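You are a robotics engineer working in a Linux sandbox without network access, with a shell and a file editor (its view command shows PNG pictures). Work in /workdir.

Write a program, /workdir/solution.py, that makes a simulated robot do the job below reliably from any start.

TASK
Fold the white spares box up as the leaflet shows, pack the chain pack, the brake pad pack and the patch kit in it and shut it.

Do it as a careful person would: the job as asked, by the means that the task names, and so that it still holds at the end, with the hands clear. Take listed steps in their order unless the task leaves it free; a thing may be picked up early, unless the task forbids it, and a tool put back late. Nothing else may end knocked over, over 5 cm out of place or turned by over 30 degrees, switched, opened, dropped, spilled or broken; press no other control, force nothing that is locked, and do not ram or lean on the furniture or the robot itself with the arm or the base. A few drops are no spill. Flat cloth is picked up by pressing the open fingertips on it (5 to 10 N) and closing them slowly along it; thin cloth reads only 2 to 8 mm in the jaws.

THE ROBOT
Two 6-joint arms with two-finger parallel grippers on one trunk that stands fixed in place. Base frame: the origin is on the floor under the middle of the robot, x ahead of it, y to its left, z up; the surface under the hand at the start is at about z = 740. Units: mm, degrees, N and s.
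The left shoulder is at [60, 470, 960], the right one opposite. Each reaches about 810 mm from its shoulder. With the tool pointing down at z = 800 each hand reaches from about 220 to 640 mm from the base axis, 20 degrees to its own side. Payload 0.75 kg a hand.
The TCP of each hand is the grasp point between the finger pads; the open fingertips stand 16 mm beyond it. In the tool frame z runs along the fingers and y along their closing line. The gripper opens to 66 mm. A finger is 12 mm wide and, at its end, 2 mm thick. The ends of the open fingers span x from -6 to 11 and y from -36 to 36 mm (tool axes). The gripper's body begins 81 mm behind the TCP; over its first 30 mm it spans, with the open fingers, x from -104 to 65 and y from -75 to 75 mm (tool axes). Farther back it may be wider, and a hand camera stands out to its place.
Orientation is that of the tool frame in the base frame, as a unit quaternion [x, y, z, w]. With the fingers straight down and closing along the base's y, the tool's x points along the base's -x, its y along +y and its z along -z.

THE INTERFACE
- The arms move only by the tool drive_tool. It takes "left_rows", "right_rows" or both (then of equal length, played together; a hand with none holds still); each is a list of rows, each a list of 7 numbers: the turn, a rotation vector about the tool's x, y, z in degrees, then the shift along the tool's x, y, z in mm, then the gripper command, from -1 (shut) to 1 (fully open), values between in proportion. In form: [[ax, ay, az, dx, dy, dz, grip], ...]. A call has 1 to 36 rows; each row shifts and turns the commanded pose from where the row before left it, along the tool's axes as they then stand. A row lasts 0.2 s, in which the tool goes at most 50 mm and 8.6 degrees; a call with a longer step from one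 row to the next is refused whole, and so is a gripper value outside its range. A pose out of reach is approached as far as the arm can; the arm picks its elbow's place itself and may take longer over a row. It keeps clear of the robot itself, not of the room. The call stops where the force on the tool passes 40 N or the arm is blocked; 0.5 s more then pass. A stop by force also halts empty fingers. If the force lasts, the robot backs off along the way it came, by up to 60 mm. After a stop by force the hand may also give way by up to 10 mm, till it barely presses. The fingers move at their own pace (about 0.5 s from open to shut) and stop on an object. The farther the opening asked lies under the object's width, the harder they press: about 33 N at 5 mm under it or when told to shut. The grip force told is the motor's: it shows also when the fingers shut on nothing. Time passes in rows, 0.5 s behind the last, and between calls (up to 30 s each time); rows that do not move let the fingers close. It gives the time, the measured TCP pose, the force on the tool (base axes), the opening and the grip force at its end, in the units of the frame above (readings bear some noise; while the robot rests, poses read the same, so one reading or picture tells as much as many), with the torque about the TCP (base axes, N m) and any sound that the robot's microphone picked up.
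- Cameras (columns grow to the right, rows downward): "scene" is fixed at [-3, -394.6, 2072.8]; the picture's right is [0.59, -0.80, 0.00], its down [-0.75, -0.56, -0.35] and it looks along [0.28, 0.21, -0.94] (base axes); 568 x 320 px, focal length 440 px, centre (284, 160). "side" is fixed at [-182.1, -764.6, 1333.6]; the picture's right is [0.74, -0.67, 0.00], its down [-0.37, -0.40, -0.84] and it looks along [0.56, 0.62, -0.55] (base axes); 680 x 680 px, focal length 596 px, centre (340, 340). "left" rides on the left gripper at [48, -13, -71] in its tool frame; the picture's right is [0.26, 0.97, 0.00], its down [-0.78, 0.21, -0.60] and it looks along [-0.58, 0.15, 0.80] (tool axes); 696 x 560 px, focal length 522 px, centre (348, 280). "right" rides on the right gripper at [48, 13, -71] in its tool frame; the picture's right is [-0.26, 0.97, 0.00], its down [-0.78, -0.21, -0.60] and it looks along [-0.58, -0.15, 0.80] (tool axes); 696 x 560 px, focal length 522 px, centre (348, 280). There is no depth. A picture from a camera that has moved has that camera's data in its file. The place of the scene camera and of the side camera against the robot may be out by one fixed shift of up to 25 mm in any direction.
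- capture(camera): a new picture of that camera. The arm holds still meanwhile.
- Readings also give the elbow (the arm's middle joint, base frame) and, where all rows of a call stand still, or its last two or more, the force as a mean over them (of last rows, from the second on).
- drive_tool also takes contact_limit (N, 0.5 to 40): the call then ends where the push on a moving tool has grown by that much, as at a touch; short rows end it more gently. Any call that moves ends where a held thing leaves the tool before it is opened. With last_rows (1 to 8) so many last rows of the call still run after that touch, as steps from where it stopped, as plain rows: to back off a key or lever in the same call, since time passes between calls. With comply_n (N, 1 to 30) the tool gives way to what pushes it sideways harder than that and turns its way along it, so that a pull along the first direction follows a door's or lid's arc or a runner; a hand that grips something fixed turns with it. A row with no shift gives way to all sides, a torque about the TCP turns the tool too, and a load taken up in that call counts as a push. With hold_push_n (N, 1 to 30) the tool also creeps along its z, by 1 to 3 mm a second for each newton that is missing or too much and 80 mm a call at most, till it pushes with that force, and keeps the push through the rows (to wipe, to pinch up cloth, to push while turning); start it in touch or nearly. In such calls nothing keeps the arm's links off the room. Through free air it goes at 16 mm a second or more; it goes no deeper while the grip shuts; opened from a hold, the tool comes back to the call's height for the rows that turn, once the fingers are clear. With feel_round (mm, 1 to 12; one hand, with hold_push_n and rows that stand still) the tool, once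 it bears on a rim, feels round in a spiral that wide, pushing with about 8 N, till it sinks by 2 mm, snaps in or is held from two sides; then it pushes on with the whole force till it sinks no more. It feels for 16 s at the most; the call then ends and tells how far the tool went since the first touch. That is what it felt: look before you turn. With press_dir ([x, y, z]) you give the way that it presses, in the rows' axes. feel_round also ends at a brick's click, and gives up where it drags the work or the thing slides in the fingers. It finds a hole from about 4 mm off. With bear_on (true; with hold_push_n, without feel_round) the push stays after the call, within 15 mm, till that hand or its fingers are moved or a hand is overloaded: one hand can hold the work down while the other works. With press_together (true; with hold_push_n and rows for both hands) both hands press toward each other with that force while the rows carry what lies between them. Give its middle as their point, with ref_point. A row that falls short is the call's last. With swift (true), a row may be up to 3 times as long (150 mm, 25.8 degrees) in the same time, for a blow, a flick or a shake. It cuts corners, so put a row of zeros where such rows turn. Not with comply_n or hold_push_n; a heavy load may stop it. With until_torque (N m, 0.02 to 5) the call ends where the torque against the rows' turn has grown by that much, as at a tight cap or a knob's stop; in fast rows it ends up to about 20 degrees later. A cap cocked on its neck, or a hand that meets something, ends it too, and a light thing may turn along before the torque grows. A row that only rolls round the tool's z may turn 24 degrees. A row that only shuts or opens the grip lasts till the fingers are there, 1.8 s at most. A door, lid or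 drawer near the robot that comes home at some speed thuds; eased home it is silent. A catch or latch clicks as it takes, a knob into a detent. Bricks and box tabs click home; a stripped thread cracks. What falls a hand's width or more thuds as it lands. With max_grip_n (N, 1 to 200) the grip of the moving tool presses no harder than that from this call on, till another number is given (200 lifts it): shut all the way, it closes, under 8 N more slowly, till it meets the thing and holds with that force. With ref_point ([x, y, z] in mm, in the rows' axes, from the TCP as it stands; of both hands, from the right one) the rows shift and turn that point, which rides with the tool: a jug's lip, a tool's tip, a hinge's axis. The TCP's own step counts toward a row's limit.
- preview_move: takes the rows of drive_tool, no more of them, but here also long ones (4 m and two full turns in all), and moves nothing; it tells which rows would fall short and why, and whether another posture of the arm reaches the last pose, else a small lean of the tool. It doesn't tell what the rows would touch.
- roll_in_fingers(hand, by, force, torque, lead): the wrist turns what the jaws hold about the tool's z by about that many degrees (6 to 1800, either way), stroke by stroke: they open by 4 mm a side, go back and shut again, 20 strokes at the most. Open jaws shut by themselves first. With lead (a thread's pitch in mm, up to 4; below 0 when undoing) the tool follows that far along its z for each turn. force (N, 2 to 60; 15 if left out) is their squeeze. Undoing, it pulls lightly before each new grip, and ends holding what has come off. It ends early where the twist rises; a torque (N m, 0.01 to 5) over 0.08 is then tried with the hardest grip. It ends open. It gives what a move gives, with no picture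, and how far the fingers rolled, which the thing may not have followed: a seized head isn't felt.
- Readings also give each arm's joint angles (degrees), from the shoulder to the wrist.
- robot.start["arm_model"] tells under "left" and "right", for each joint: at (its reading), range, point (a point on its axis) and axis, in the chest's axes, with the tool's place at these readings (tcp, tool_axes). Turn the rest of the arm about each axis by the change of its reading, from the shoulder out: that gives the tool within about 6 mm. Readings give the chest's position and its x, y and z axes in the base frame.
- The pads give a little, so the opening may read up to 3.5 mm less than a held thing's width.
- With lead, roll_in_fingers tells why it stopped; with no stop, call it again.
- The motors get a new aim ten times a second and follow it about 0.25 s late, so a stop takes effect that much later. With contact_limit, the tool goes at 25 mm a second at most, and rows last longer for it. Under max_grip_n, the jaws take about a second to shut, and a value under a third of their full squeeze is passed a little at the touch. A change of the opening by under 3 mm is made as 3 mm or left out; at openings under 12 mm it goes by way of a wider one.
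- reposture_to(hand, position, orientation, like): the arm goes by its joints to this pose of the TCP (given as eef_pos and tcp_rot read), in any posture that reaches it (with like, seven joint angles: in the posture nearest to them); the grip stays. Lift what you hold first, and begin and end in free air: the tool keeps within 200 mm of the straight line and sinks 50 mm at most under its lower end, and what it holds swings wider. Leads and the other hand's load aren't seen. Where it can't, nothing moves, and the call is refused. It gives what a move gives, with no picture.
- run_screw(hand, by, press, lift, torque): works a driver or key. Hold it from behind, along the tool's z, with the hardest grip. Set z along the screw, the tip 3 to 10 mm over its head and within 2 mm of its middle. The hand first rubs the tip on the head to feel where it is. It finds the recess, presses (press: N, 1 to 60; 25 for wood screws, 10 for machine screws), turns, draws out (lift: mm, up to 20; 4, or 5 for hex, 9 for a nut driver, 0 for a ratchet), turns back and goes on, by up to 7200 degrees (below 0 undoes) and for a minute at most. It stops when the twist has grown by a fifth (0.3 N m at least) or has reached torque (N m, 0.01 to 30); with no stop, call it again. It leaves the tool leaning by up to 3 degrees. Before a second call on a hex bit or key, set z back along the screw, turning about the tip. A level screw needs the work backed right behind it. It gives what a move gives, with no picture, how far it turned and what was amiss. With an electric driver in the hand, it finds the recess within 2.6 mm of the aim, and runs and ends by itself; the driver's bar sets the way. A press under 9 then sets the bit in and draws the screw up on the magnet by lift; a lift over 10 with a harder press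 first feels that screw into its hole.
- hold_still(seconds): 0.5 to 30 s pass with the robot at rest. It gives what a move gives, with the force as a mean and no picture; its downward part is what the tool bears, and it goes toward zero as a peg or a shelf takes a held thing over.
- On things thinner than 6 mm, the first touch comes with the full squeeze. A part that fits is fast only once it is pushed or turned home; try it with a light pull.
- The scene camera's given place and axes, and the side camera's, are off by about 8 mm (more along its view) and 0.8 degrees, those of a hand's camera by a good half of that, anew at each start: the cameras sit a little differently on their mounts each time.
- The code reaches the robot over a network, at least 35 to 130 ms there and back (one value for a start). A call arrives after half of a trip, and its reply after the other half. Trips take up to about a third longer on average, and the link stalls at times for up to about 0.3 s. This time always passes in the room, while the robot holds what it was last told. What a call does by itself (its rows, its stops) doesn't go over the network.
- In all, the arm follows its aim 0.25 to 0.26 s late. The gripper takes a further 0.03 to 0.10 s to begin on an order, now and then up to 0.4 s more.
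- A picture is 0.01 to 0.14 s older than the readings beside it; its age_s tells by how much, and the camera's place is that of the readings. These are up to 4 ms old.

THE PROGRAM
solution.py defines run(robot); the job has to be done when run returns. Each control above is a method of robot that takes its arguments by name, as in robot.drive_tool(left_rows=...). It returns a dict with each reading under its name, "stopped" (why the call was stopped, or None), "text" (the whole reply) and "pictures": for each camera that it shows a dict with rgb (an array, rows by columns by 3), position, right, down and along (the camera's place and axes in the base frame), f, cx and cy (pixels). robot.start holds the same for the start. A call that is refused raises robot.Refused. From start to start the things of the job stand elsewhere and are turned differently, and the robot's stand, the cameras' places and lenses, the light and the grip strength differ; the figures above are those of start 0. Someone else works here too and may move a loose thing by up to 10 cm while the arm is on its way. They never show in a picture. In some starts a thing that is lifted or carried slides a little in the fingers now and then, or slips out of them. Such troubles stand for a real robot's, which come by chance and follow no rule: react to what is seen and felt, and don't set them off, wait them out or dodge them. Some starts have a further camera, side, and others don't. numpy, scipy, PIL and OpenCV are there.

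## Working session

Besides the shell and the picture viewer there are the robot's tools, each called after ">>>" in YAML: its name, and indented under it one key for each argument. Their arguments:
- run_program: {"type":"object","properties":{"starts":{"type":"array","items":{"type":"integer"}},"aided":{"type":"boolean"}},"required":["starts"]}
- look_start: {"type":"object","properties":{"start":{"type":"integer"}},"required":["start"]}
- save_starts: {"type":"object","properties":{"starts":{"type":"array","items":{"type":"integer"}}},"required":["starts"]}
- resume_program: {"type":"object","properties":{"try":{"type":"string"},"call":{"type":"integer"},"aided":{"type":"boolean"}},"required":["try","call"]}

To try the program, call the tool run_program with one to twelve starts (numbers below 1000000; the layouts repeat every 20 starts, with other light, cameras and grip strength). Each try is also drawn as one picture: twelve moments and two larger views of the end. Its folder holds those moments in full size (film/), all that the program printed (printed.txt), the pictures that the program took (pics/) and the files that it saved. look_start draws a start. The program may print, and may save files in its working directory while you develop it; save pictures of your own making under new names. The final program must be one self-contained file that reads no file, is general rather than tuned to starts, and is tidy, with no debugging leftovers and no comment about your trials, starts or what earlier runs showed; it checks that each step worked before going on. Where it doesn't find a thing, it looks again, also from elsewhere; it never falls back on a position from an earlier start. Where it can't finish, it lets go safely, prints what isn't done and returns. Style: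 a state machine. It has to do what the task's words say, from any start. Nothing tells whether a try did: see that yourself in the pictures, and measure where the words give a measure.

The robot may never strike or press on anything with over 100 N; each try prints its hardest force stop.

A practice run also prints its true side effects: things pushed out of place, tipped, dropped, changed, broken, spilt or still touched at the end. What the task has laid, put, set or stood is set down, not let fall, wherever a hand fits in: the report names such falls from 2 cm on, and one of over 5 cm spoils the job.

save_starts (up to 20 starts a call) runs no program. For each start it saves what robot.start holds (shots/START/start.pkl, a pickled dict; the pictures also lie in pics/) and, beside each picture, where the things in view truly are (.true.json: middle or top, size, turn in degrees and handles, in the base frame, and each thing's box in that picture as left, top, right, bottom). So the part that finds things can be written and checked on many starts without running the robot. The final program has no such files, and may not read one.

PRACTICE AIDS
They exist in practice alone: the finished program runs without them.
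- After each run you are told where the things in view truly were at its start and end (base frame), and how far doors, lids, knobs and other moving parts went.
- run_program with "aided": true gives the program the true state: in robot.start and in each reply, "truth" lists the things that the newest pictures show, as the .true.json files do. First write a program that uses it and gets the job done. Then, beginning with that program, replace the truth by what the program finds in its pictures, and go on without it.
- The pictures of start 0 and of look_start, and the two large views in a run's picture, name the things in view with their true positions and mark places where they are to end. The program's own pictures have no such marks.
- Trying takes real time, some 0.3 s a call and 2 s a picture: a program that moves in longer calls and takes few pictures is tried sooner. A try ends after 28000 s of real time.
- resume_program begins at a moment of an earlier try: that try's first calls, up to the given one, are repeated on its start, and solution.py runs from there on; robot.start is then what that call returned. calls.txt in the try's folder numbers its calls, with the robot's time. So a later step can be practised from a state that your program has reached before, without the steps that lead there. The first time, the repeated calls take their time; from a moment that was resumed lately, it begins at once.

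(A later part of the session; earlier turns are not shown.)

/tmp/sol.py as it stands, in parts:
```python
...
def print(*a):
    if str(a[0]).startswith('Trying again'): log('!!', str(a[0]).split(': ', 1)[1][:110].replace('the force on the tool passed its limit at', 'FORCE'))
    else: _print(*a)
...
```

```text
truly, at the end (base frame, mm): white spares box middle [352.0, -122.0, 741.0], turned 179.0 degrees; chain pack middle [406.0, -122.0, 753.0], turned -92.0 degrees; white spares box inside top [352.0, -124.0, 743.0], turned 179.0 degrees; brake pad pack middle [297.0, -112.0, 752.0], turned -91.0 degrees; patch kit middle [351.0, -119.0, 752.0], turned -92.0 degrees; white spares box back wall middle [350.0, -204.0, 768.0], turned to 87.7 degrees (shut 90.0, open 0.0); white spares box right back ear middle [283.0, -198.0, 768.0], turned to 89.6 degrees (shut 90.0, open 0.0); white spares box left back ear middle [417.0, -202.0, 768.0], turned to 89.5 degrees (shut 90.0, open 0.0); white spares box lid middle [352.0, -129.0, 792.0], turned to 94.1 degrees (shut 90.0, open 0.0); white spares box right lid wing middle [261.0, -124.0, 771.0], turned to 91.8 degrees (shut 90.0, open 0.0); spares board middle [413.0, 63.0, 744.0], turned -98.0 degrees; white spares box right side middle [255.0, -119.0, 768.0], turned to 89.7 degrees (shut 90.0, open 0.0); white spares box wall top middle [354.0, -43.0, 795.0], turned to 84.7 degrees (shut 90.0, open 0.0); white spares box left lid wing middle [443.0, -129.0, 771.0], turned to 91.6 degrees (shut 90.0, open 0.0); white spares box left side middle [448.0, -124.0, 768.0], turned to 90.0 degrees (shut 90.0, open 0.0); white spares box right front ear middle [287.0, -42.0, 768.0], turned to 89.6 degrees (shut 90.0, open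 0.0)
truly, parts that move: white spares box back wall turns from 90 (shut) to 0 (open) degrees: -0 at the start, -1.4 to 90.6 on the way, 87.7 at the end; white spares box left back ear turns from 90 (shut) to 0 (open) degrees: 0 at the start, -31.2 to 157.8 on the way, 89.5 at the end; white spares box left side turns from 90 (shut) to 0 (open) degrees: 0 at the start, 0 to 149 on the way, 90 at the end; white spares box lid turns from 90 (shut) to 0 (open) degrees: 0 at the start, -0.2 to 94.1 on the way, 94.1 at the end; white spares box right back ear turns from 90 (shut) to 0 (open) degrees: 0 at the start, -18.9 to 157.8 on the way, 89.6 at the end; white spares box right side turns from 90 (shut) to 0 (open) degrees: 0 at the start, 0 to 144.4 on the way, 89.7 at the end; white spares box left lid wing turns from 90 (shut) to 0 (open) degrees: 0 at the start, 0 to 155 on the way, 91.6 at the end; white spares box front wall turns from 90 (shut) to 0 (open) degrees: -0 at the start, -2.9 to 90.5 on the way, 89.5 at the end
The box is folded, packed and shut.

start 207: the program ran to its end; ended at 1280 s after 516 calls; force stops 0; side effects: none; picture: runs/111_start207/film.png
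truly, at the start (base frame, mm): white spares box middle [358.0, -241.0, 741.0], turned -179.0 degrees; chain pack middle [481.0, 70.0, 759.0], turned -110.0 degrees; white spares box inside top [358.0, -243.0, 743.0], turned -179.0 degrees; brake pad pack middle [400.0, 103.0, 758.0], turned -114.0 degrees; patch kit middle [321.0, 134.0, 758.0], turned -117.0 degrees; white spares box left side middle [481.0, -239.0, 741.0], turned to 0.0 degrees (shut 90.0, open 0.0); white spares box back wall middle [359.0, -350.0, 741.0], turned to -0.0 degrees (shut 90.0, open 0.0); white spares box front wall middle [356.0, -133.0, 741.0], turned to -0.0 degrees (shut 90.0, open 0.0); white spares box left back ear middle [482.0, -347.0, 741.0], turned to 0.0 degrees (shut 90.0, open 0.0); white spares box left front ear middle [479.0, -132.0, 741.0], turned to -0.0 degrees (shut 90.0, open 0.0); white spares box wall top middle [356.0, -103.0, 741.0], turned to -0.0 degrees (shut 90.0, open 0.0); box leaflet middle [651.0, -275.0, 873.0], turned -92.0 degrees; white spares box right side middle [235.0, -243.0, 741.0], turned to 0.0 degrees (shut 90.0, open 0.0); white spares box inner wall middle [355.0, -74.0, 741.0], turned to -0.0 degrees (shut 90.0, open 0.0); white spares box right back ear middle [236.0, -351.0, 741.0], turned to 0.0 degrees (shut 90.0, open 0.0); white spares box right front ear middle [233.0, -136.0, 741.0], turned to -0.0 degrees (shut 90.0, open 0.0)
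truly, at the end (base frame, mm): white spares box middle [337.0, -127.0, 741.0], turned 178.0 degrees; chain pack middle [394.0, -128.0, 753.0], turned -92.0 degrees; white spares box inside top [337.0, -128.0, 743.0], turned 178.0 degrees; brake pad pack middle [285.0, -115.0, 752.0], turned -92.0 degrees; patch kit middle [336.0, -118.0, 752.0], turned -93.0 degrees; white spares box back wall middle [334.0, -209.0, 768.0], turned to 87.8 degrees (shut 90.0, open 0.0); white spares box right back ear middle [267.0, -202.0, 768.0], turned to 89.6 degrees (shut 90.0, open 0.0); white spares box left back ear middle [401.0, -207.0, 768.0], turned to 89.7 degrees (shut 90.0, open 0.0); white spares box lid middle [337.0, -134.0, 791.0], turned to 94.6 degrees (shut 90.0, open 0.0); spares board middle [400.0, 103.0, 744.0], turned -112.0 degrees; white spares box right lid wing middle [245.0, -128.0, 771.0], turned to 89.7 degrees (shut 90.0, open 0.0); white spares box right side middle [240.0, -123.0, 768.0], turned to 89.7 degrees (shut 90.0, open 0.0); white spares box left lid wing middle [428.0, -134.0, 771.0], turned to 92.8 degrees (shut 90.0, open 0.0); white spares box wall top middle [340.0, -48.0, 795.0], turned to 84.3 degrees (shut 90.0, open 0.0); white spares box left side middle [433.0, -130.0, 768.0], turned to 89.7 degrees (shut 90.0, open 0.0); white spares box right front ear middle [272.0, -46.0, 768.0], turned to 89.6 degrees (shut 90.0, open 0.0)
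truly, parts that move: white spares box left side turns from 90 (shut) to 0 (open) degrees: 0 at the start, 0 to 148 on the way, 89.7 at the end; white spares box back wall turns from 90 (shut) to 0 (open) degrees: -0 at the start, -0.8 to 90.5 on the way, 87.8 at the end; white spares box front wall turns from 90 (shut) to 0 (open) degrees: -0 at the start, -2.4 to 90.5 on the way, 89.5 at the end; white spares box left back ear turns from 90 (shut) to 0 (open) degrees: 0 at the start, -27.8 to 156.8 on the way, 89.7 at the end; white spares box left front ear turns from 90 (shut) to 0 (open) degrees: -0 at the start, -27.8 to 151.4 on the way, 89.6 at the end; white spares box wall top turns from 90 (shut) to 0 (open) degrees: -0 at the start, -0.1 to 133 on the way, 84.3 at the end; white spares box right side turns from 90 (shut) to 0 (open) degrees: 0 at the start, 0 to 146 on the way, 89.7 at the end; white spares box inner wall turns from 90 (shut) to 0 (open) degrees: -0 at the start, -0 to 109.2 on the way, 94.8 at the end
The box is folded, packed and shut.

start 208: the program ran to its end; ended at 1335 s after 557 calls; force stops 0; side effects: none; picture: runs/111_start208/film.png
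truly, at the start (base frame, mm): white spares box middle [397.0, -220.0, 741.0], turned 176.0 degrees; chain pack middle [465.0, 97.0, 759.0], turned -95.0 degrees; white spares box inside top [397.0, -221.0, 743.0], turned 176.0 degrees; brake pad pack middle [377.0, 106.0, 758.0], turned -98.0 degrees; patch kit middle [293.0, 116.0, 758.0], turned -102.0 degrees; spares board middle [377.0, 106.0, 744.0], turned -96.0 degrees; white spares box right side middle [274.0, -212.0, 741.0], turned to 0.0 degrees (shut 90.0, open 0.0); white spares box inner wall middle [408.0, -52.0, 741.0], turned to -0.0 degrees (shut 90.0, open 0.0); white spares box front wall middle [404.0, -111.0, 741.0], turned to -0.0 degrees (shut 90.0, open 0.0); white spares box back wall middle [390.0, -328.0, 741.0], turned to -0.0 degrees (shut 90.0, open 0.0); white spares box wall top middle [406.0, -82.0, 741.0], turned to -0.0 degrees (shut 90.0, open 0.0); white spares box right front ear middle [281.0, -105.0, 741.0], turned to -0.0 degrees (shut 90.0, open 0.0); white spares box right back ear middle [268.0, -319.0, 741.0], turned to 0.0 degrees (shut 90.0, open 0.0); white spares box left side middle [520.0, -227.0, 741.0], turned to 0.0 degrees (shut 90.0, open 0.0); white spares box left front ear middle [527.0, -120.0, 741.0], turned to -0.0 degrees (shut 90.0, open 0.0); white spares box left back ear middle [513.0, -335.0, 741.0], turned to 0.0 degrees (shut 90.0, open 0.0)
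truly, at the end (base frame, mm): white spares box middle [350.0, -123.0, 741.0], turned 178.0 degrees; chain pack middle [408.0, -126.0, 753.0], turned -92.0 degrees; white spares box inside top [350.0, -125.0, 743.0], turned 178.0 degrees; brake pad pack middle [301.0, -115.0, 752.0], turned -92.0 degrees; patch kit middle [354.0, -115.0, 752.0], turned -92.0 degrees; white spares box back wall middle [347.0, -205.0, 768.0], turned to 87.8 degrees (shut 90.0, open 0.0); white spares box right back ear middle [280.0, -199.0, 768.0], turned to 89.6 degrees (shut 90.0, open 0.0); white spares box left back ear middle [415.0, -204.0, 768.0], turned to 89.5 degrees (shut 90.0, open 0.0); white spares box lid middle [350.0, -130.0, 791.0], turned to 94.7 degrees (shut 90.0, open 0.0); spares board middle [377.0, 106.0, 744.0], turned -96.0 degrees; white spares box right lid wing middle [258.0, -124.0, 771.0], turned to 91.0 degrees (shut 90.0, open 0.0); white spares box right side middle [254.0, -119.0, 768.0], turned to 89.7 degrees (shut 90.0, open 0.0); white spares box left lid wing middle [443.0, -131.0, 771.0], turned to 88.7 degrees (shut 90.0, open 0.0); white spares box wall top middle [353.0, -44.0, 795.0], turned to 83.5 degrees (shut 90.0, open 0.0); white spares box left side middle [447.0, -126.0, 768.0], turned to 89.7 degrees (shut 90.0, open 0.0); white spares box right front ear middle [286.0, -42.0, 768.0], turned to 89.6 degrees (shut 90.0, open 0.0)
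truly, parts that move: white spares box right side turns from 90 (shut) to 0 (open) degrees: 0 at the start, 0 to 143.9 on the way, 89.7 at the end; white spares box inner wall turns from 90 (shut) to 0 (open) degrees: -0 at the start, -0 to 110 on the way, 95.7 at the end; white spares box front wall turns from 90 (shut) to 0 (open) degrees: -0 at the start, -1.4 to 90.6 on the way, 89.5 at the end; white spares box back wall turns from 90 (shut) to 0 (open) degrees: -0 at the start, -0.8 to 90.6 on the way, 87.8 at the end; white spares box wall top turns from 90 (shut) to 0 (open) degrees: -0 at the start, -0.1 to 131.4 on the way, 83.5 at the end; white spares box right front ear turns from 90 (shut) to 0 (open) degrees: -0 at the start, -17.3 to 150.1 on the way, 89.6 at the end; white spares box right back ear turns from 90 (shut) to 0 (open) degrees: 0 at the start, -17.5 to 157.6 on the way, 89.6 at the end; white spares box left side turns from 90 (shut) to 0 (open) degrees: 0 at the start, 0 to 149.7 on the way, 89.7 at the end
Trying again to pack the three spares: the chain pack is not squarely between the fingers
The box is folded, packed and shut.

start 209: the program ran to its end; ended at 1294 s after 515 calls; force stops 0; side effects: none; picture: runs/111_start209/film.png
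truly, at the start (base frame, mm): white spares box middle [361.0, -261.0, 741.0], turned -177.0 degrees; chain pack middle [453.0, 100.0, 759.0], turned -79.0 degrees; white spares box inside top [362.0, -263.0, 743.0], turned -177.0 degrees; brake pad pack middle [366.0, 85.0, 758.0], turned -82.0 degrees; patch kit middle [282.0, 71.0, 758.0], turned -85.0 degrees; spares board middle [366.0, 85.0, 744.0], turned -80.0 degrees; white spares box inner wall middle [352.0, -94.0, 741.0], turned to -0.0 degrees (shut 90.0, open 0.0); white spares box wall top middle [353.0, -123.0, 741.0], turned to -0.0 degrees (shut 90.0, open 0.0); white spares box front wall middle [355.0, -153.0, 741.0], turned to -0.0 degrees (shut 90.0, open 0.0); white spares box back wall middle [368.0, -369.0, 741.0], turned to -0.0 degrees (shut 90.0, open 0.0); white spares box left front ear middle [478.0, -146.0, 741.0], turned to -0.0 degrees (shut 90.0, open 0.0); white spares box left side middle [484.0, -254.0, 741.0], turned to 0.0 degrees (shut 90.0, open 0.0); white spares box right front ear middle [232.0, -161.0, 741.0], turned to -0.0 degrees (shut 90.0, open 0.0); white spares box left back ear middle [491.0, -361.0, 741.0], turned to 0.0 degrees (shut 90.0, open 0.0); white spares box right side middle [239.0, -268.0, 741.0], turned to 0.0 degrees (shut 90.0, open 0.0); white spares box right back ear middle [245.0, -375.0, 741.0], turned to 0.0 degrees (shut 90.0, open 0.0)
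truly, at the end (base frame, mm): white spares box middle [344.0, -120.0, 741.0], turned 177.0 degrees; chain pack middle [399.0, -123.0, 753.0], turned -93.0 degrees; white spares box inside top [344.0, -122.0, 743.0], turned 177.0 degrees; brake pad pack middle [292.0, -109.0, 752.0], turned -92.0 degrees; patch kit middle [344.0, -109.0, 752.0], turned -93.0 degrees; white spares box back wall middle [340.0, -203.0, 768.0], turned to 87.8 degrees (shut 90.0, open 0.0); white spares box right back ear middle [273.0, -195.0, 768.0], turned to 89.7 degrees (shut 90.0, open 0.0); white spares box left back ear middle [408.0, -202.0, 768.0], turned to 89.6 degrees (shut 90.0, open 0.0); spares board middle [366.0, 85.0, 744.0], turned -80.0 degrees; white spares box lid middle [344.0, -127.0, 791.0], turned to 94.5 degrees (shut 90.0, open 0.0); white spares box right lid wing middle [253.0, -120.0, 771.0], turned to 91.2 degrees (shut 90.0, open 0.0); white spares box wall top middle [348.0, -42.0, 795.0], turned to 84.5 degrees (shut 90.0, open 0.0); white spares box right side middle [248.0, -115.0, 768.0], turned to 89.7 degrees (shut 90.0, open 0.0); white spares box left lid wing middle [435.0, -129.0, 771.0], turned to 93.1 degrees (shut 90.0, open 0.0); white spares box right front ear middle [281.0, -39.0, 768.0], turned to 89.6 degrees (shut 90.0, open 0.0); white spares box front wall middle [348.0, -38.0, 768.0], turned to 89.5 degrees (shut 90.0, open 0.0)
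truly, parts that move: white spares box inner wall turns from 90 (shut) to 0 (open) degrees: -0 at the start, -0 to 107.5 on the way, 94.7 at the end; white spares box wall top turns from 90 (shut) to 0 (open) degrees: -0 at the start, -0.1 to 128.6 on the way, 84.5 at the end; white spares box front wall turns from 90 (shut) to 0 (open) degrees: -0 at the start, -2.4 to 90.5 on the way, 89.5 at the end; white spares box back wall turns from 90 (shut) to 0 (open) degrees: -0 at the start, -0.9 to 90.6 on the way, 87.8 at the end; white spares box left front ear turns from 90 (shut) to 0 (open) degrees: -0 at the start, -25.7 to 150 on the way, 89.6 at the end; white spares box left side turns from 90 (shut) to 0 (open) degrees: 0 at the start, 0 to 147.1 on the way, 89.7 at the end; white spares box right front ear turns from 90 (shut) to 0 (open) degrees: -0 at the start, -25 to 150.2 on the way, 89.6 at the end; white spares box left back ear turns from 90 (shut) to 0 (open) degrees: 0 at the start, -26.1 to 158.5 on the way, 89.6 at the end
The box is folded, packed and shut.

start 210: the program ran to its end; ended at 1526 s after 647 calls; force stops 0; side effects: none; picture: runs/111_start210/film.png
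truly, at the start (base frame, mm): white spares box middle [368.0, -241.0, 741.0], turned -161.0 degrees; chain pack middle [449.0, 78.0, 759.0], turned -106.0 degrees; white spares box inside top [368.0, -242.0, 743.0], turned -161.0 degrees; brake pad pack middle [365.0, 105.0, 758.0], turned -109.0 degrees; patch kit middle [284.0, 130.0, 758.0], turned -113.0 degrees; white spares box front wall middle [333.0, -138.0, 741.0], turned to -0.0 degrees (shut 90.0, open 0.0); white spares box wall top middle [323.0, -110.0, 741.0], turned to -0.0 degrees (shut 90.0, open 0.0); white spares box left side middle [484.0, -201.0, 741.0], turned to 0.0 degrees (shut 90.0, open 0.0); white spares box right side middle [251.0, -280.0, 741.0], turned to 0.0 degrees (shut 90.0, open 0.0); white spares box inner wall middle [314.0, -82.0, 741.0], turned to -0.0 degrees (shut 90.0, open 0.0); white spares box left front ear middle [450.0, -99.0, 741.0], turned to -0.0 degrees (shut 90.0, open 0.0); spares board middle [365.0, 105.0, 744.0], turned -107.0 degrees; white spares box back wall middle [403.0, -343.0, 741.0], turned to -0.0 degrees (shut 90.0, open 0.0); white spares box right front ear middle [217.0, -178.0, 741.0], turned to -0.0 degrees (shut 90.0, open 0.0); white spares box left back ear middle [519.0, -303.0, 741.0], turned to 0.0 degrees (shut 90.0, open 0.0); white spares box right back ear middle [286.0, -382.0, 741.0], turned to 0.0 degrees (shut 90.0, open 0.0)
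truly, at the end (base frame, mm): white spares box middle [342.0, -130.0, 741.0], turned 177.0 degrees; chain pack middle [401.0, -137.0, 753.0], turned -93.0 degrees; white spares box inside top [342.0, -131.0, 743.0], turned 177.0 degrees; brake pad pack middle [293.0, -118.0, 752.0], turned -92.0 degrees; patch kit middle [347.0, -121.0, 752.0], turned -93.0 degrees; white spares box back wall middle [338.0, -212.0, 768.0], turned to 87.7 degrees (shut 90.0, open 0.0); white spares box right back ear middle [271.0, -204.0, 768.0], turned to 89.7 degrees (shut 90.0, open 0.0); spares board middle [365.0, 105.0, 744.0], turned -107.0 degrees; white spares box left back ear middle [405.0, -212.0, 768.0], turned to 89.6 degrees (shut 90.0, open 0.0); white spares box lid middle [342.0, -137.0, 793.0], turned to 93.3 degrees (shut 90.0, open 0.0); white spares box right lid wing middle [250.0, -129.0, 773.0], turned to 89.3 degrees (shut 90.0, open 0.0); white spares box right side middle [246.0, -124.0, 768.0], turned to 89.6 degrees (shut 90.0, open 0.0); white spares box wall top middle [347.0, -51.0, 795.0], turned to 81.5 degrees (shut 90.0, open 0.0); white spares box left lid wing middle [434.0, -139.0, 773.0], turned to 90.6 degrees (shut 90.0, open 0.0); white spares box left side middle [439.0, -135.0, 768.0], turned to 90.4 degrees (shut 90.0, open 0.0); white spares box right front ear middle [280.0, -48.0, 768.0], turned to 89.6 degrees (shut 90.0, open 0.0)
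truly, parts that move: white spares box front wall turns from 90 (shut) to 0 (open) degrees: -0 at the start, -2.2 to 90.5 on the way, 89.5 at the end; white spares box wall top turns from 90 (shut) to 0 (open) degrees: -0 at the start, -0.1 to 134 on the way, 81.5 at the end; white spares box left side turns from 90 (shut) to 0 (open) degrees: 0 at the start, 0 to 148.6 on the way, 90.4 at the end; white spares box right side turns from 90 (shut) to 0 (open) degrees: 0 at the start, 0 to 145.7 on the way, 89.6 at the end; white spares box inner wall turns from 90 (shut) to 0 (open) degrees: -0 at the start, -0 to 106.9 on the way, 97.7 at the end; white spares box left front ear turns from 90 (shut) to 0 (open) degrees: -0 at the start, -29.3 to 150.5 on the way, 89.6 at the end; white spares box back wall turns from 90 (shut) to 0 (open) degrees: -0 at the start, -6.2 to 90.6 on the way, 87.7 at the end; white spares box right front ear turns from 90 (shut) to 0 (open) degrees: -0 at the start, -22 to 150.5 on the way, 89.6 at the end
The box is folded, packed and shut.
```

```bash
cd /workdir/dev
md5sum ../solution.py; cd ../runs; ls 111_start204 111_start204/film | head -30; grep -n -i -E "stop|force" 111_start204/calls.txt | cut -c1-250 | head -5; head -3 111_start204/calls.txt | cut -c1-200; cat 111_start2*/printed.txt | sort | uniq -c
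python3 - <<'E'
from PIL import Image, ImageDraw
import glob
ims=[]
for s in range(201,211):
    f=sorted(glob.glob(f'/workdir/runs/111_start{s}/film/*'))
    f=[x for x in f if x.endswith(('png','jpg'))]
    im=Image.open(f[-1]).convert('RGB'); print(s,f[-1].split('/')[-1],im.size) if s==201 else None
    im=im.resize((480,int(480*im.size[1]/im.size[0]))); ImageDraw.Draw(im).text((4,4),str(s),fill=(255,255,0)); ims.append(im)
w,h=ims[0].size; M=Image.new('RGB',(3*w,4*h))
for i,im in enumerate(ims): M.paste(im,((i%3)*w,(i//3)*h))
M.save('/tmp/ends.png')
E
```

```text
68bf1ca30655ddfa0b414d7dd6a52604  ../solution.py
111_start204:
calls.txt
film
film.png
pics
printed.txt
solution.py

111_start204/film:
00_0s.png
01_42s.png
02_93s.png
03_142s.png
04_235s.png
05_341s.png
06_539s.png
07_749s.png
08_930s.png
09_1089s.png
10_1245s.png
11_1389s.png
1 0.8 s reposture_to
2 1.6 s reposture_to
3 1.6 s capture
     10 The box is folded, packed and shut.
      1 Trying again to pack the three spares: the chain pack is not squarely between the fingers
201 11_1324s.png (640, 400)
```

View /tmp/ends.png

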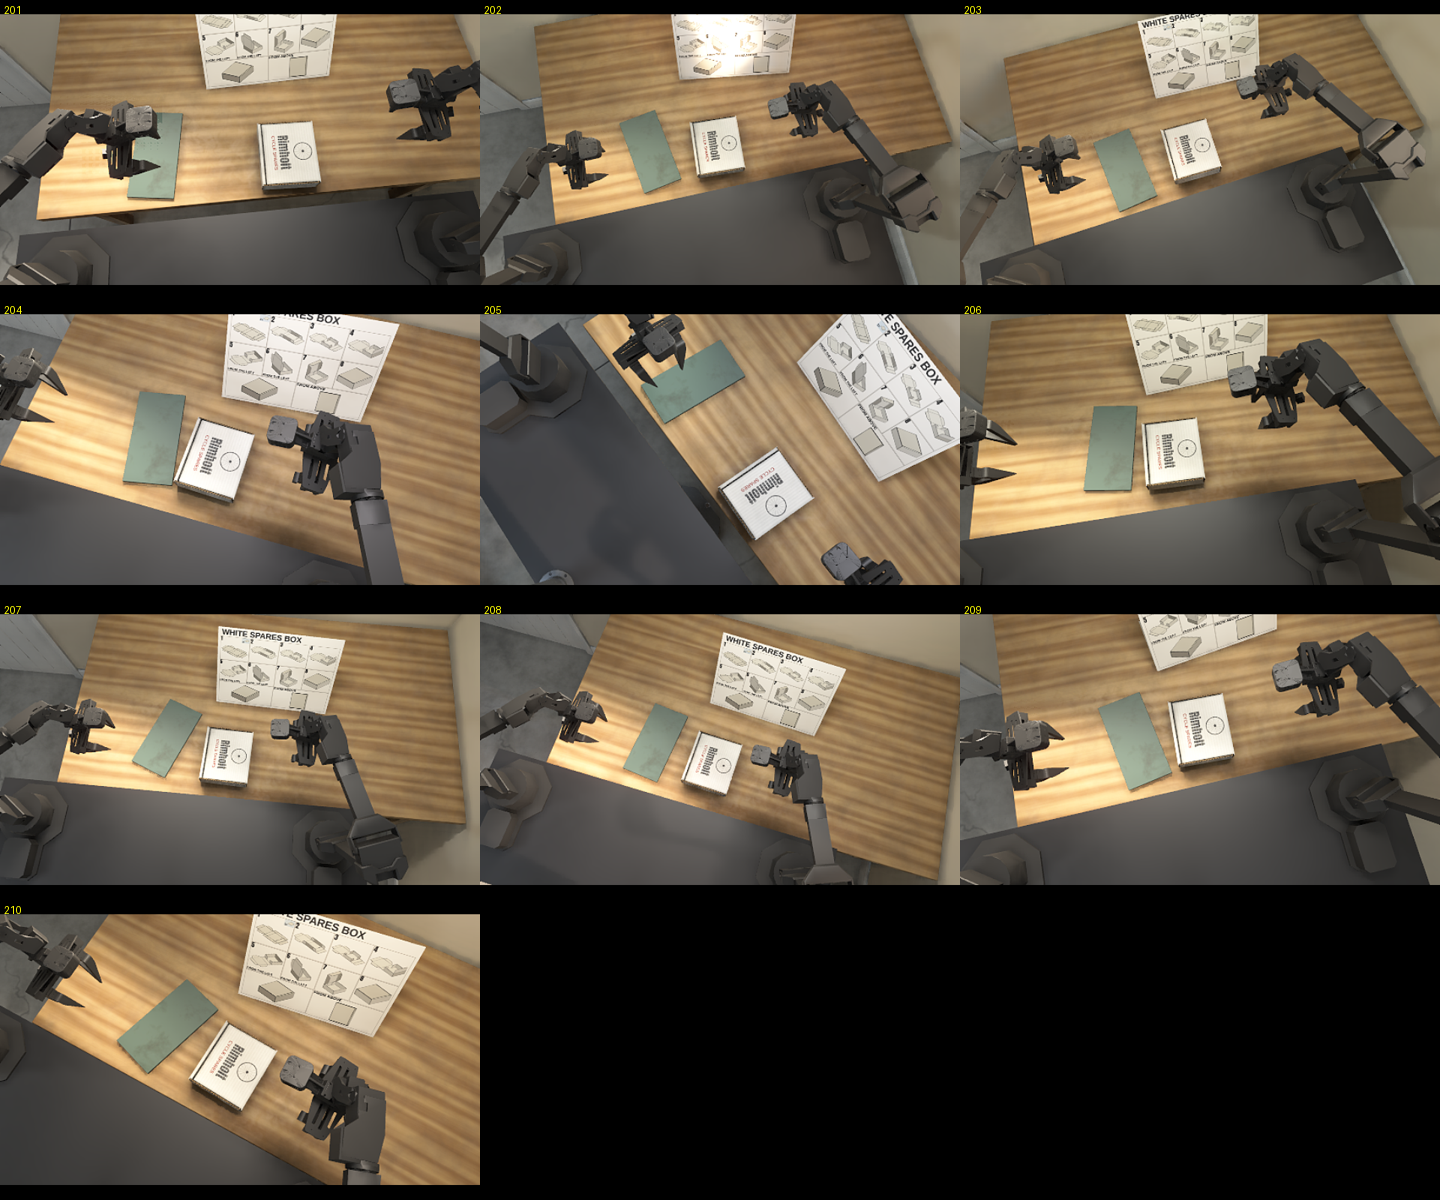

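```bash
cd /workdir; md5sum solution.py dev/final_v1.py.txt; wc -l solution.py; ls runs | tail -15; grep -n "truth\|open(\|imwrite\|pickle" solution.py | head
```

```text
68bf1ca30655ddfa0b414d7dd6a52604  solution.py
68bf1ca30655ddfa0b414d7dd6a52604  dev/final_v1.py.txt
2039 solution.py
109_start37
109_start38
109_start47
109_start80
110_start29
111_start201
111_start202
111_start203
111_start204
111_start205
111_start206
111_start207
111_start208
111_start209
111_start210
```

>>> run_program:
  starts: [211,212,213,214,215,216,217,218,219,220]

```text
start 211: the program ran to its end; ended at 1393 s after 577 calls; force stops 0; side effects: none; picture: runs/112_start211/film.png
truly, at the start (base frame, mm): white spares box middle [398.0, -257.0, 741.0], turned -180.0 degrees; chain pack middle [472.0, 95.0, 759.0], turned -88.0 degrees; white spares box inside top [398.0, -259.0, 743.0], turned -180.0 degrees; brake pad pack middle [384.0, 95.0, 758.0], turned -92.0 degrees; patch kit middle [299.0, 95.0, 758.0], turned -95.0 degrees; white spares box back wall middle [399.0, -366.0, 741.0], turned to -0.0 degrees (shut 90.0, open 0.0); spares board middle [384.0, 95.0, 744.0], turned -90.0 degrees; white spares box right side middle [275.0, -258.0, 741.0], turned to 0.0 degrees (shut 90.0, open 0.0); white spares box right back ear middle [276.0, -366.0, 741.0], turned to 0.0 degrees (shut 90.0, open 0.0); white spares box left side middle [521.0, -257.0, 741.0], turned to 0.0 degrees (shut 90.0, open 0.0); white spares box left back ear middle [522.0, -364.0, 741.0], turned to 0.0 degrees (shut 90.0, open 0.0); white spares box front wall middle [398.0, -149.0, 741.0], turned to -0.0 degrees (shut 90.0, open 0.0); white spares box lid middle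 [399.0, -469.0, 741.0], turned to 0.0 degrees (shut 90.0, open 0.0); white spares box right front ear middle [275.0, -151.0, 741.0], turned to -0.0 degrees (shut 90.0, open 0.0); white spares box right lid wing middle [287.0, -473.0, 741.0], turned to 0.0 degrees (shut 90.0, open 0.0); white spares box inner wall middle [397.0, -90.0, 741.0], turned to -0.0 degrees (shut 90.0, open 0.0)
truly, at the end (base frame, mm): white spares box middle [345.0, -127.0, 741.0], turned 178.0 degrees; chain pack middle [394.0, -130.0, 753.0], turned -93.0 degrees; white spares box inside top [345.0, -129.0, 743.0], turned 178.0 degrees; brake pad pack middle [284.0, -116.0, 752.0], turned -92.0 degrees; patch kit middle [340.0, -120.0, 752.0], turned -93.0 degrees; white spares box back wall middle [342.0, -209.0, 768.0], turned to 87.8 degrees (shut 90.0, open 0.0); white spares box right back ear middle [275.0, -202.0, 768.0], turned to 89.8 degrees (shut 90.0, open 0.0); white spares box left back ear middle [409.0, -208.0, 768.0], turned to 89.5 degrees (shut 90.0, open 0.0); white spares box lid middle [345.0, -134.0, 791.0], turned to 94.6 degrees (shut 90.0, open 0.0); spares board middle [384.0, 95.0, 744.0], turned -90.0 degrees; white spares box right lid wing middle [254.0, -128.0, 771.0], turned to 91.3 degrees (shut 90.0, open 0.0); white spares box right side middle [249.0, -123.0, 768.0], turned to 89.7 degrees (shut 90.0, open 0.0); white spares box left lid wing middle [436.0, -135.0, 771.0], turned to 92.2 degrees (shut 90.0, open 0.0); white spares box wall top middle [349.0, -48.0, 795.0], turned to 82.8 degrees (shut 90.0, open 0.0); white spares box left side middle [442.0, -131.0, 768.0], turned to 89.9 degrees (shut 90.0, open 0.0); white spares box right front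 ear middle [282.0, -46.0, 768.0], turned to 89.6 degrees (shut 90.0, open 0.0)
truly, parts that move: white spares box back wall turns from 90 (shut) to 0 (open) degrees: -0 at the start, -0.8 to 90.6 on the way, 87.8 at the end; white spares box right side turns from 90 (shut) to 0 (open) degrees: 0 at the start, 0 to 147.6 on the way, 89.7 at the end; white spares box right back ear turns from 90 (shut) to 0 (open) degrees: 0 at the start, -27.5 to 157.5 on the way, 89.8 at the end; white spares box left side turns from 90 (shut) to 0 (open) degrees: 0 at the start, 0 to 150 on the way, 89.9 at the end; white spares box left back ear turns from 90 (shut) to 0 (open) degrees: 0 at the start, -35.4 to 158.4 on the way, 89.5 at the end; white spares box front wall turns from 90 (shut) to 0 (open) degrees: -0 at the start, -2.9 to 90.5 on the way, 89.5 at the end; white spares box lid turns from 90 (shut) to 0 (open) degrees: 0 at the start, -0.4 to 94.6 on the way, 94.6 at the end; white spares box right front ear turns from 90 (shut) to 0 (open) degrees: -0 at the start, -27.2 to 150 on the way, 89.6 at the end
The box is folded, packed and shut.

start 212: the program ran to its end; ended at 1330 s after 535 calls; force stops 0; side effects: none; picture: runs/112_start212/film.png
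truly, at the start (base frame, mm): white spares box middle [422.0, -221.0, 741.0], turned 177.0 degrees; chain pack middle [494.0, 67.0, 759.0], turned -102.0 degrees; white spares box inside top [422.0, -222.0, 743.0], turned 177.0 degrees; brake pad pack middle [408.0, 87.0, 758.0], turned -105.0 degrees; patch kit middle [326.0, 106.0, 758.0], turned -109.0 degrees; white spares box right front ear middle [305.0, -106.0, 741.0], turned to -0.0 degrees (shut 90.0, open 0.0); spares board middle [408.0, 87.0, 744.0], turned -103.0 degrees; white spares box right side middle [299.0, -214.0, 741.0], turned to 0.0 degrees (shut 90.0, open 0.0); white spares box front wall middle [428.0, -113.0, 741.0], turned to -0.0 degrees (shut 90.0, open 0.0); white spares box wall top middle [429.0, -83.0, 741.0], turned to -0.0 degrees (shut 90.0, open 0.0); white spares box inner wall middle [431.0, -53.0, 741.0], turned to -0.0 degrees (shut 90.0, open 0.0); white spares box right back ear middle [293.0, -321.0, 741.0], turned to 0.0 degrees (shut 90.0, open 0.0); white spares box back wall middle [416.0, -329.0, 741.0], turned to -0.0 degrees (shut 90.0, open 0.0); white spares box left front ear middle [551.0, -120.0, 741.0], turned to -0.0 degrees (shut 90.0, open 0.0); white spares box left side middle [545.0, -227.0, 741.0], turned to 0.0 degrees (shut 90.0, open 0.0)
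truly, at the end (base frame, mm): white spares box middle [340.0, -127.0, 741.0], turned 178.0 degrees; chain pack middle [397.0, -132.0, 753.0], turned -94.0 degrees; white spares box inside top [340.0, -129.0, 743.0], turned 178.0 degrees; brake pad pack middle [284.0, -118.0, 752.0], turned -90.0 degrees; patch kit middle [339.0, -117.0, 752.0], turned -91.0 degrees; white spares box back wall middle [337.0, -210.0, 768.0], turned to 88.4 degrees (shut 90.0, open 0.0); white spares box right back ear middle [270.0, -203.0, 768.0], turned to 89.5 degrees (shut 90.0, open 0.0); white spares box left back ear middle [405.0, -208.0, 768.0], turned to 90.6 degrees (shut 90.0, open 0.0); white spares box lid middle [340.0, -134.0, 791.0], turned to 94.0 degrees (shut 90.0, open 0.0); spares board middle [408.0, 87.0, 744.0], turned -103.0 degrees; white spares box right lid wing middle [248.0, -128.0, 771.0], turned to 90.6 degrees (shut 90.0, open 0.0); white spares box right side middle [244.0, -124.0, 768.0], turned to 89.6 degrees (shut 90.0, open 0.0); white spares box wall top middle [343.0, -49.0, 795.0], turned to 83.4 degrees (shut 90.0, open 0.0); white spares box left lid wing middle [432.0, -135.0, 771.0], turned to 90.3 degrees (shut 90.0, open 0.0); white spares box left side middle [437.0, -131.0, 768.0], turned to 89.7 degrees (shut 90.0, open 0.0); white spares box right front ear middle [276.0, -47.0, 768.0], turned to 89.6 degrees (shut 90.0, open 0.0)
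truly, parts that move: white spares box right front ear turns from 90 (shut) to 0 (open) degrees: -0 at the start, -31.5 to 150.1 on the way, 89.6 at the end; white spares box right side turns from 90 (shut) to 0 (open) degrees: 0 at the start, 0 to 149.1 on the way, 89.6 at the end; white spares box front wall turns from 90 (shut) to 0 (open) degrees: -0 at the start, -3.1 to 90.5 on the way, 89.5 at the end; white spares box wall top turns from 90 (shut) to 0 (open) degrees: -0 at the start, -0.1 to 135.6 on the way, 83.4 at the end; white spares box inner wall turns from 90 (shut) to 0 (open) degrees: -0 at the start, -0 to 110 on the way, 95.8 at the end; white spares box right back ear turns from 90 (shut) to 0 (open) degrees: 0 at the start, -32 to 158.1 on the way, 89.5 at the end; white spares box back wall turns from 90 (shut) to 0 (open) degrees: -0 at the start, -1 to 90.5 on the way, 88.4 at the end; white spares box left front ear turns from 90 (shut) to 0 (open) degrees: -0 at the start, -21.9 to 150.7 on the way, 89.6 at the end
The box is folded, packed and shut.

start 213: the program ran to its end; ended at 1337 s after 538 calls; force stops 0; side effects: none; picture: runs/112_start213/film.png
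truly, at the start (base frame, mm): white spares box middle [375.0, -244.0, 741.0], turned -173.0 degrees; chain pack middle [452.0, 153.0, 759.0], turned -69.0 degrees; white spares box inside top [375.0, -246.0, 743.0], turned -173.0 degrees; brake pad pack middle [370.0, 123.0, 758.0], turned -72.0 degrees; patch kit middle [290.0, 95.0, 758.0], turned -76.0 degrees; white spares box back wall middle [387.0, -352.0, 741.0], turned to -0.0 degrees (shut 90.0, open 0.0); white spares box left side middle [497.0, -230.0, 741.0], turned to 0.0 degrees (shut 90.0, open 0.0); white spares box left back ear middle [509.0, -337.0, 741.0], turned to 0.0 degrees (shut 90.0, open 0.0); white spares box right side middle [252.0, -258.0, 741.0], turned to 0.0 degrees (shut 90.0, open 0.0); white spares box front wall middle [362.0, -137.0, 741.0], turned to -0.0 degrees (shut 90.0, open 0.0); spares board middle [370.0, 123.0, 744.0], turned -70.0 degrees; white spares box right back ear middle [264.0, -365.0, 741.0], turned to 0.0 degrees (shut 90.0, open 0.0); white spares box lid middle [398.0, -454.0, 741.0], turned to 0.0 degrees (shut 90.0, open 0.0); white spares box wall top middle [359.0, -107.0, 741.0], turned to -0.0 degrees (shut 90.0, open 0.0); white spares box left front ear middle [485.0, -123.0, 741.0], turned to -0.0 degrees (shut 90.0, open 0.0); white spares box right front ear middle [240.0, -151.0, 741.0], turned to -0.0 degrees (shut 90.0, open 0.0)
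truly, at the end (base frame, mm): white spares box middle [347.0, -127.0, 741.0], turned 176.0 degrees; chain pack middle [401.0, -134.0, 753.0], turned -93.0 degrees; white spares box inside top [347.0, -128.0, 743.0], turned 176.0 degrees; brake pad pack middle [292.0, -117.0, 752.0], turned -93.0 degrees; patch kit middle [346.0, -119.0, 752.0], turned -94.0 degrees; white spares box back wall middle [342.0, -209.0, 768.0], turned to 87.8 degrees (shut 90.0, open 0.0); white spares box right back ear middle [275.0, -201.0, 768.0], turned to 89.6 degrees (shut 90.0, open 0.0); spares board middle [370.0, 123.0, 744.0], turned -70.0 degrees; white spares box left back ear middle [410.0, -209.0, 768.0], turned to 89.5 degrees (shut 90.0, open 0.0); white spares box lid middle [347.0, -134.0, 791.0], turned to 94.5 degrees (shut 90.0, open 0.0); white spares box right lid wing middle [256.0, -126.0, 771.0], turned to 91.8 degrees (shut 90.0, open 0.0); white spares box right side middle [251.0, -121.0, 768.0], turned to 89.7 degrees (shut 90.0, open 0.0); white spares box wall top middle [352.0, -48.0, 795.0], turned to 82.9 degrees (shut 90.0, open 0.0); white spares box left lid wing middle [438.0, -137.0, 771.0], turned to 92.3 degrees (shut 90.0, open 0.0); white spares box left side middle [444.0, -133.0, 768.0], turned to 89.7 degrees (shut 90.0, open 0.0); white spares box right front ear middle [285.0, -44.0, 768.0], turned to 89.6 degrees (shut 90.0, open 0.0)
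truly, parts that move: white spares box back wall turns from 90 (shut) to 0 (open) degrees: -0 at the start, -0.6 to 90.6 on the way, 87.8 at the end; white spares box left side turns from 90 (shut) to 0 (open) degrees: 0 at the start, 0 to 148.6 on the way, 89.7 at the end; white spares box left back ear turns from 90 (shut) to 0 (open) degrees: 0 at the start, -29.6 to 158 on the way, 89.5 at the end; white spares box right side turns from 90 (shut) to 0 (open) degrees: 0 at the start, 0 to 144.2 on the way, 89.7 at the end; white spares box front wall turns from 90 (shut) to 0 (open) degrees: -0 at the start, -2.9 to 90.5 on the way, 89.5 at the end; white spares box right back ear turns from 90 (shut) to 0 (open) degrees: 0 at the start, -18.4 to 158.3 on the way, 89.6 at the end; white spares box lid turns from 90 (shut) to 0 (open) degrees: 0 at the start, -0.3 to 94.5 on the way, 94.5 at the end; white spares box wall top turns from 90 (shut) to 0 (open) degrees: -0 at the start, -0.1 to 138.2 on the way, 82.9 at the end
The box is folded, packed and shut.

start 214: the program ran to its end; ended at 2500 s after 1154 calls; force stops 25, the hardest at 47 N; side effects: none; picture: runs/112_start214/film.png
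truly, at the start (base frame, mm): white spares box middle [401.0, -214.0, 741.0], turned 179.0 degrees; chain pack middle [487.0, 89.0, 759.0], turned -79.0 degrees; white spares box inside top [401.0, -216.0, 743.0], turned 179.0 degrees; brake pad pack middle [401.0, 74.0, 758.0], turned -82.0 degrees; patch kit middle [317.0, 59.0, 758.0], turned -86.0 degrees; white spares box right side middle [278.0, -211.0, 741.0], turned to 0.0 degrees (shut 90.0, open 0.0); white spares box right front ear middle [280.0, -104.0, 741.0], turned to -0.0 degrees (shut 90.0, open 0.0); spares board middle [401.0, 74.0, 744.0], turned -80.0 degrees; white spares box front wall middle [403.0, -106.0, 741.0], turned to -0.0 degrees (shut 90.0, open 0.0); white spares box right back ear middle [275.0, -319.0, 741.0], turned to 0.0 degrees (shut 90.0, open 0.0); white spares box wall top middle [404.0, -76.0, 741.0], turned to -0.0 degrees (shut 90.0, open 0.0); white spares box inner wall middle [405.0, -47.0, 741.0], turned to -0.0 degrees (shut 90.0, open 0.0); white spares box back wall middle [398.0, -322.0, 741.0], turned to -0.0 degrees (shut 90.0, open 0.0); white spares box left side middle [524.0, -217.0, 741.0], turned to 0.0 degrees (shut 90.0, open 0.0); white spares box left front ear middle [526.0, -110.0, 741.0], turned to -0.0 degrees (shut 90.0, open 0.0); white spares box right lid wing middle [283.0, -426.0, 741.0], turned to 0.0 degrees (shut 90.0, open 0.0)
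truly, at the end (base frame, mm): white spares box middle [350.0, -124.0, 742.0], turned 176.0 degrees; chain pack middle [487.0, 89.0, 759.0], turned -79.0 degrees; white spares box inside top [350.0, -126.0, 743.0], turned 176.0 degrees; brake pad pack middle [401.0, 74.0, 758.0], turned -82.0 degrees; patch kit middle [316.0, 55.0, 758.0], turned -84.0 degrees; white spares box lid middle [337.0, -335.0, 741.0], turned to -0.0 degrees (shut 90.0, open 0.0); white spares box right back ear middle [270.0, -196.0, 775.0], turned to 92.8 degrees (shut 90.0, open 0.0); white spares box right lid wing middle [225.0, -331.0, 742.0], turned to 0.4 degrees (shut 90.0, open 0.0); white spares box lid flap middle [331.0, -433.0, 742.0], turned to 0.0 degrees (shut 90.0, open 0.0); white spares box back wall middle [344.0, -232.0, 741.0], turned to -0.0 degrees (shut 90.0, open 0.0); white spares box left back ear middle [413.0, -205.0, 768.0], turned to 91.5 degrees (shut 90.0, open 0.0); white spares box inner wall middle [356.0, -29.0, 810.0], turned to 41.0 degrees (shut 90.0, open 0.0); white spares box left lid wing middle [449.0, -345.0, 742.0], turned to 0.4 degrees (shut 90.0, open 0.0); white spares box wall top middle [357.0, -11.0, 788.0], turned to 37.4 degrees (shut 90.0, open 0.0); spares board middle [401.0, 74.0, 744.0], turned -80.0 degrees; white spares box right front ear middle [280.0, -34.0, 775.0], turned to 76.8 degrees (shut 90.0, open 0.0)
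truly, parts that move: white spares box right side turns from 90 (shut) to 0 (open) degrees: 0 at the start, 0 to 144.2 on the way, 74.8 at the end; white spares box right front ear turns from 90 (shut) to 0 (open) degrees: -0 at the start, -18 to 128.6 on the way, 76.8 at the end; white spares box front wall turns from 90 (shut) to 0 (open) degrees: -0 at the start, -2.6 to 94.1 on the way, 53.8 at the end; white spares box right back ear turns from 90 (shut) to 0 (open) degrees: 0 at the start, -18.3 to 157.3 on the way, 92.8 at the end; white spares box wall top turns from 90 (shut) to 0 (open) degrees: -0 at the start, -0.1 to 66.8 on the way, 37.4 at the end; white spares box inner wall turns from 90 (shut) to 0 (open) degrees: -0 at the start, -0 to 71.5 on the way, 41 at the end; white spares box back wall turns from 90 (shut) to 0 (open) degrees: -0 at the start, -0.5 to 4.1 on the way, -0 at the end; white spares box left side turns from 90 (shut) to 0 (open) degrees: 0 at the start, 0 to 149.9 on the way, 89.7 at the end
t at 46 N (the readings are from after the stop); the commanded pose is now the measured one
Trying again to roll the front wall and lock its tabs: stopped in row 2 (left hand): the force on the tool passed its limit at 42 N (the readings are from after the stop); the commanded pose is now the measured one
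Trying again to roll the front wall and lock its tabs: stopped in row 14 (left hand): the force on the tool passed its limit at 43 N (the readings are from after the stop); the commanded pose is now the measured one
Trying again to roll the front wall and lock its tabs: stopped in row 2 (left hand): the force on the tool passed its limit at 44 N (the readings are from after the stop); the commanded pose is now the measured one
Trying again to roll the front wall and lock its tabs: stopped in row 14 (left hand): the force on the tool passed its limit at 43 N (the readings are from after the stop); the commanded pose is now the measured one
Trying again to roll the front wall and lock its tabs: stopped in row 2 (left hand): the force on the tool passed its limit at 44 N (the readings are from after the stop); the commanded pose is now the measured one
Trying again to roll the front wall and lock its tabs: stopped in row 14 (left hand): the force on the tool passed its limit at 44 N (the readings are from after the stop); the commanded pose is now the measured one
Trying again to roll the front wall and lock its tabs: stopped in row 14 (left hand): the force on the tool passed its limit at 45 N (the readings are from after the stop); the commanded pose is now the measured one
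Trying again to roll the front wall and lock its tabs: stopped in row 14 (left hand): the force on the tool passed its limit at 43 N (the readings are from after the stop); the commanded pose is now the measured one
Trying again to roll the front wall and lock its tabs: the inner wall does not turn down
Trying again to roll the front wall and lock its tabs: stopped in row 3 (left hand): the force on the tool passed its limit at 43 N (the readings are from after the stop); the commanded pose is now the measured one
Trying again to roll the front wall and lock its tabs: stopped in row 14 (left hand): the force on the tool passed its limit at 47 N (the readings are from after the stop); the commanded pose is now the measured one
Not done: roll the front wall and lock its tabs; fold the lid's wings; fold the lid's flap; raise the back wall and the lid; pack the three spares; shut the box.

start 215: the program ran to its end; ended at 1388 s after 580 calls; force stops 0; side effects: none; picture: runs/112_start215/film.png
truly, at the start (base frame, mm): white spares box middle [368.0, -256.0, 741.0], turned 165.0 degrees; chain pack middle [477.0, 79.0, 759.0], turned -111.0 degrees; white spares box inside top [368.0, -258.0, 743.0], turned 165.0 degrees; brake pad pack middle [396.0, 113.0, 758.0], turned -114.0 degrees; patch kit middle [317.0, 145.0, 758.0], turned -118.0 degrees; spares board middle [396.0, 113.0, 744.0], turned -112.0 degrees; white spares box front wall middle [396.0, -152.0, 741.0], turned to -0.0 degrees (shut 90.0, open 0.0); white spares box right side middle [249.0, -224.0, 741.0], turned to 0.0 degrees (shut 90.0, open 0.0); white spares box wall top middle [404.0, -123.0, 741.0], turned to -0.0 degrees (shut 90.0, open 0.0); white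 spares box right front ear middle [277.0, -121.0, 741.0], turned to -0.0 degrees (shut 90.0, open 0.0); white spares box back wall middle [340.0, -361.0, 741.0], turned to -0.0 degrees (shut 90.0, open 0.0); white spares box inner wall middle [412.0, -94.0, 741.0], turned to -0.0 degrees (shut 90.0, open 0.0); white spares box left side middle [487.0, -288.0, 741.0], turned to 0.0 degrees (shut 90.0, open 0.0); white spares box left front ear middle [515.0, -184.0, 741.0], turned to -0.0 degrees (shut 90.0, open 0.0); white spares box right back ear middle [222.0, -328.0, 741.0], turned to 0.0 degrees (shut 90.0, open 0.0); white spares box left back ear middle [459.0, -392.0, 741.0], turned to 0.0 degrees (shut 90.0, open 0.0)
truly, at the end (base frame, mm): white spares box middle [354.0, -129.0, 741.0], turned 177.0 degrees; chain pack middle [412.0, -129.0, 753.0], turned -93.0 degrees; white spares box inside top [353.0, -131.0, 743.0], turned 177.0 degrees; brake pad pack middle [304.0, -119.0, 752.0], turned -91.0 degrees; patch kit middle [357.0, -121.0, 752.0], turned -92.0 degrees; white spares box back wall middle [349.0, -212.0, 768.0], turned to 87.8 degrees (shut 90.0, open 0.0); white spares box right back ear middle [282.0, -203.0, 768.0], turned to 89.8 degrees (shut 90.0, open 0.0); white spares box left back ear middle [416.0, -211.0, 768.0], turned to 89.5 degrees (shut 90.0, open 0.0); white spares box lid middle [353.0, -136.0, 792.0], turned to 94.3 degrees (shut 90.0, open 0.0); spares board middle [396.0, 113.0, 744.0], turned -112.0 degrees; white spares box right lid wing middle [262.0, -128.0, 771.0], turned to 91.4 degrees (shut 90.0, open 0.0); white spares box right side middle [257.0, -124.0, 768.0], turned to 89.6 degrees (shut 90.0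, open 0.0); white spares box left lid wing middle [444.0, -139.0, 771.0], turned to 93.5 degrees (shut 90.0, open 0.0); white spares box wall top middle [358.0, -51.0, 795.0], turned to 83.9 degrees (shut 90.0, open 0.0); white spares box left side middle [450.0, -134.0, 768.0], turned to 90.1 degrees (shut 90.0, open 0.0); white spares box right front ear middle [291.0, -47.0, 768.0], turned to 89.6 degrees (shut 90.0, open 0.0)
truly, parts that move: white spares box front wall turns from 90 (shut) to 0 (open) degrees: -0 at the start, -2.9 to 90.5 on the way, 89.5 at the end; white spares box right side turns from 90 (shut) to 0 (open) degrees: 0 at the start, 0 to 146.4 on the way, 89.6 at the end; white spares box wall top turns from 90 (shut) to 0 (open) degrees: -0 at the start, -0.1 to 133.6 on the way, 83.9 at the end; white spares box right front ear turns from 90 (shut) to 0 (open) degrees: -0 at the start, -23.6 to 151 on the way, 89.6 at the end; white spares box back wall turns from 90 (shut) to 0 (open) degrees: -0 at the start, -1.1 to 90.6 on the way, 87.8 at the end; white spares box inner wall turns from 90 (shut) to 0 (open) degrees: -0 at the start, -0 to 102.9 on the way, 95.3 at the end; white spares box left side turns from 90 (shut) to 0 (open) degrees: 0 at the start, 0 to 155 on the way, 90.1 at the end; white spares box left front ear turns from 90 (shut) to 0 (open) degrees: -0 at the start, -52.1 to 150.2 on the way, 89.6 at the end
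The box is folded, packed and shut.

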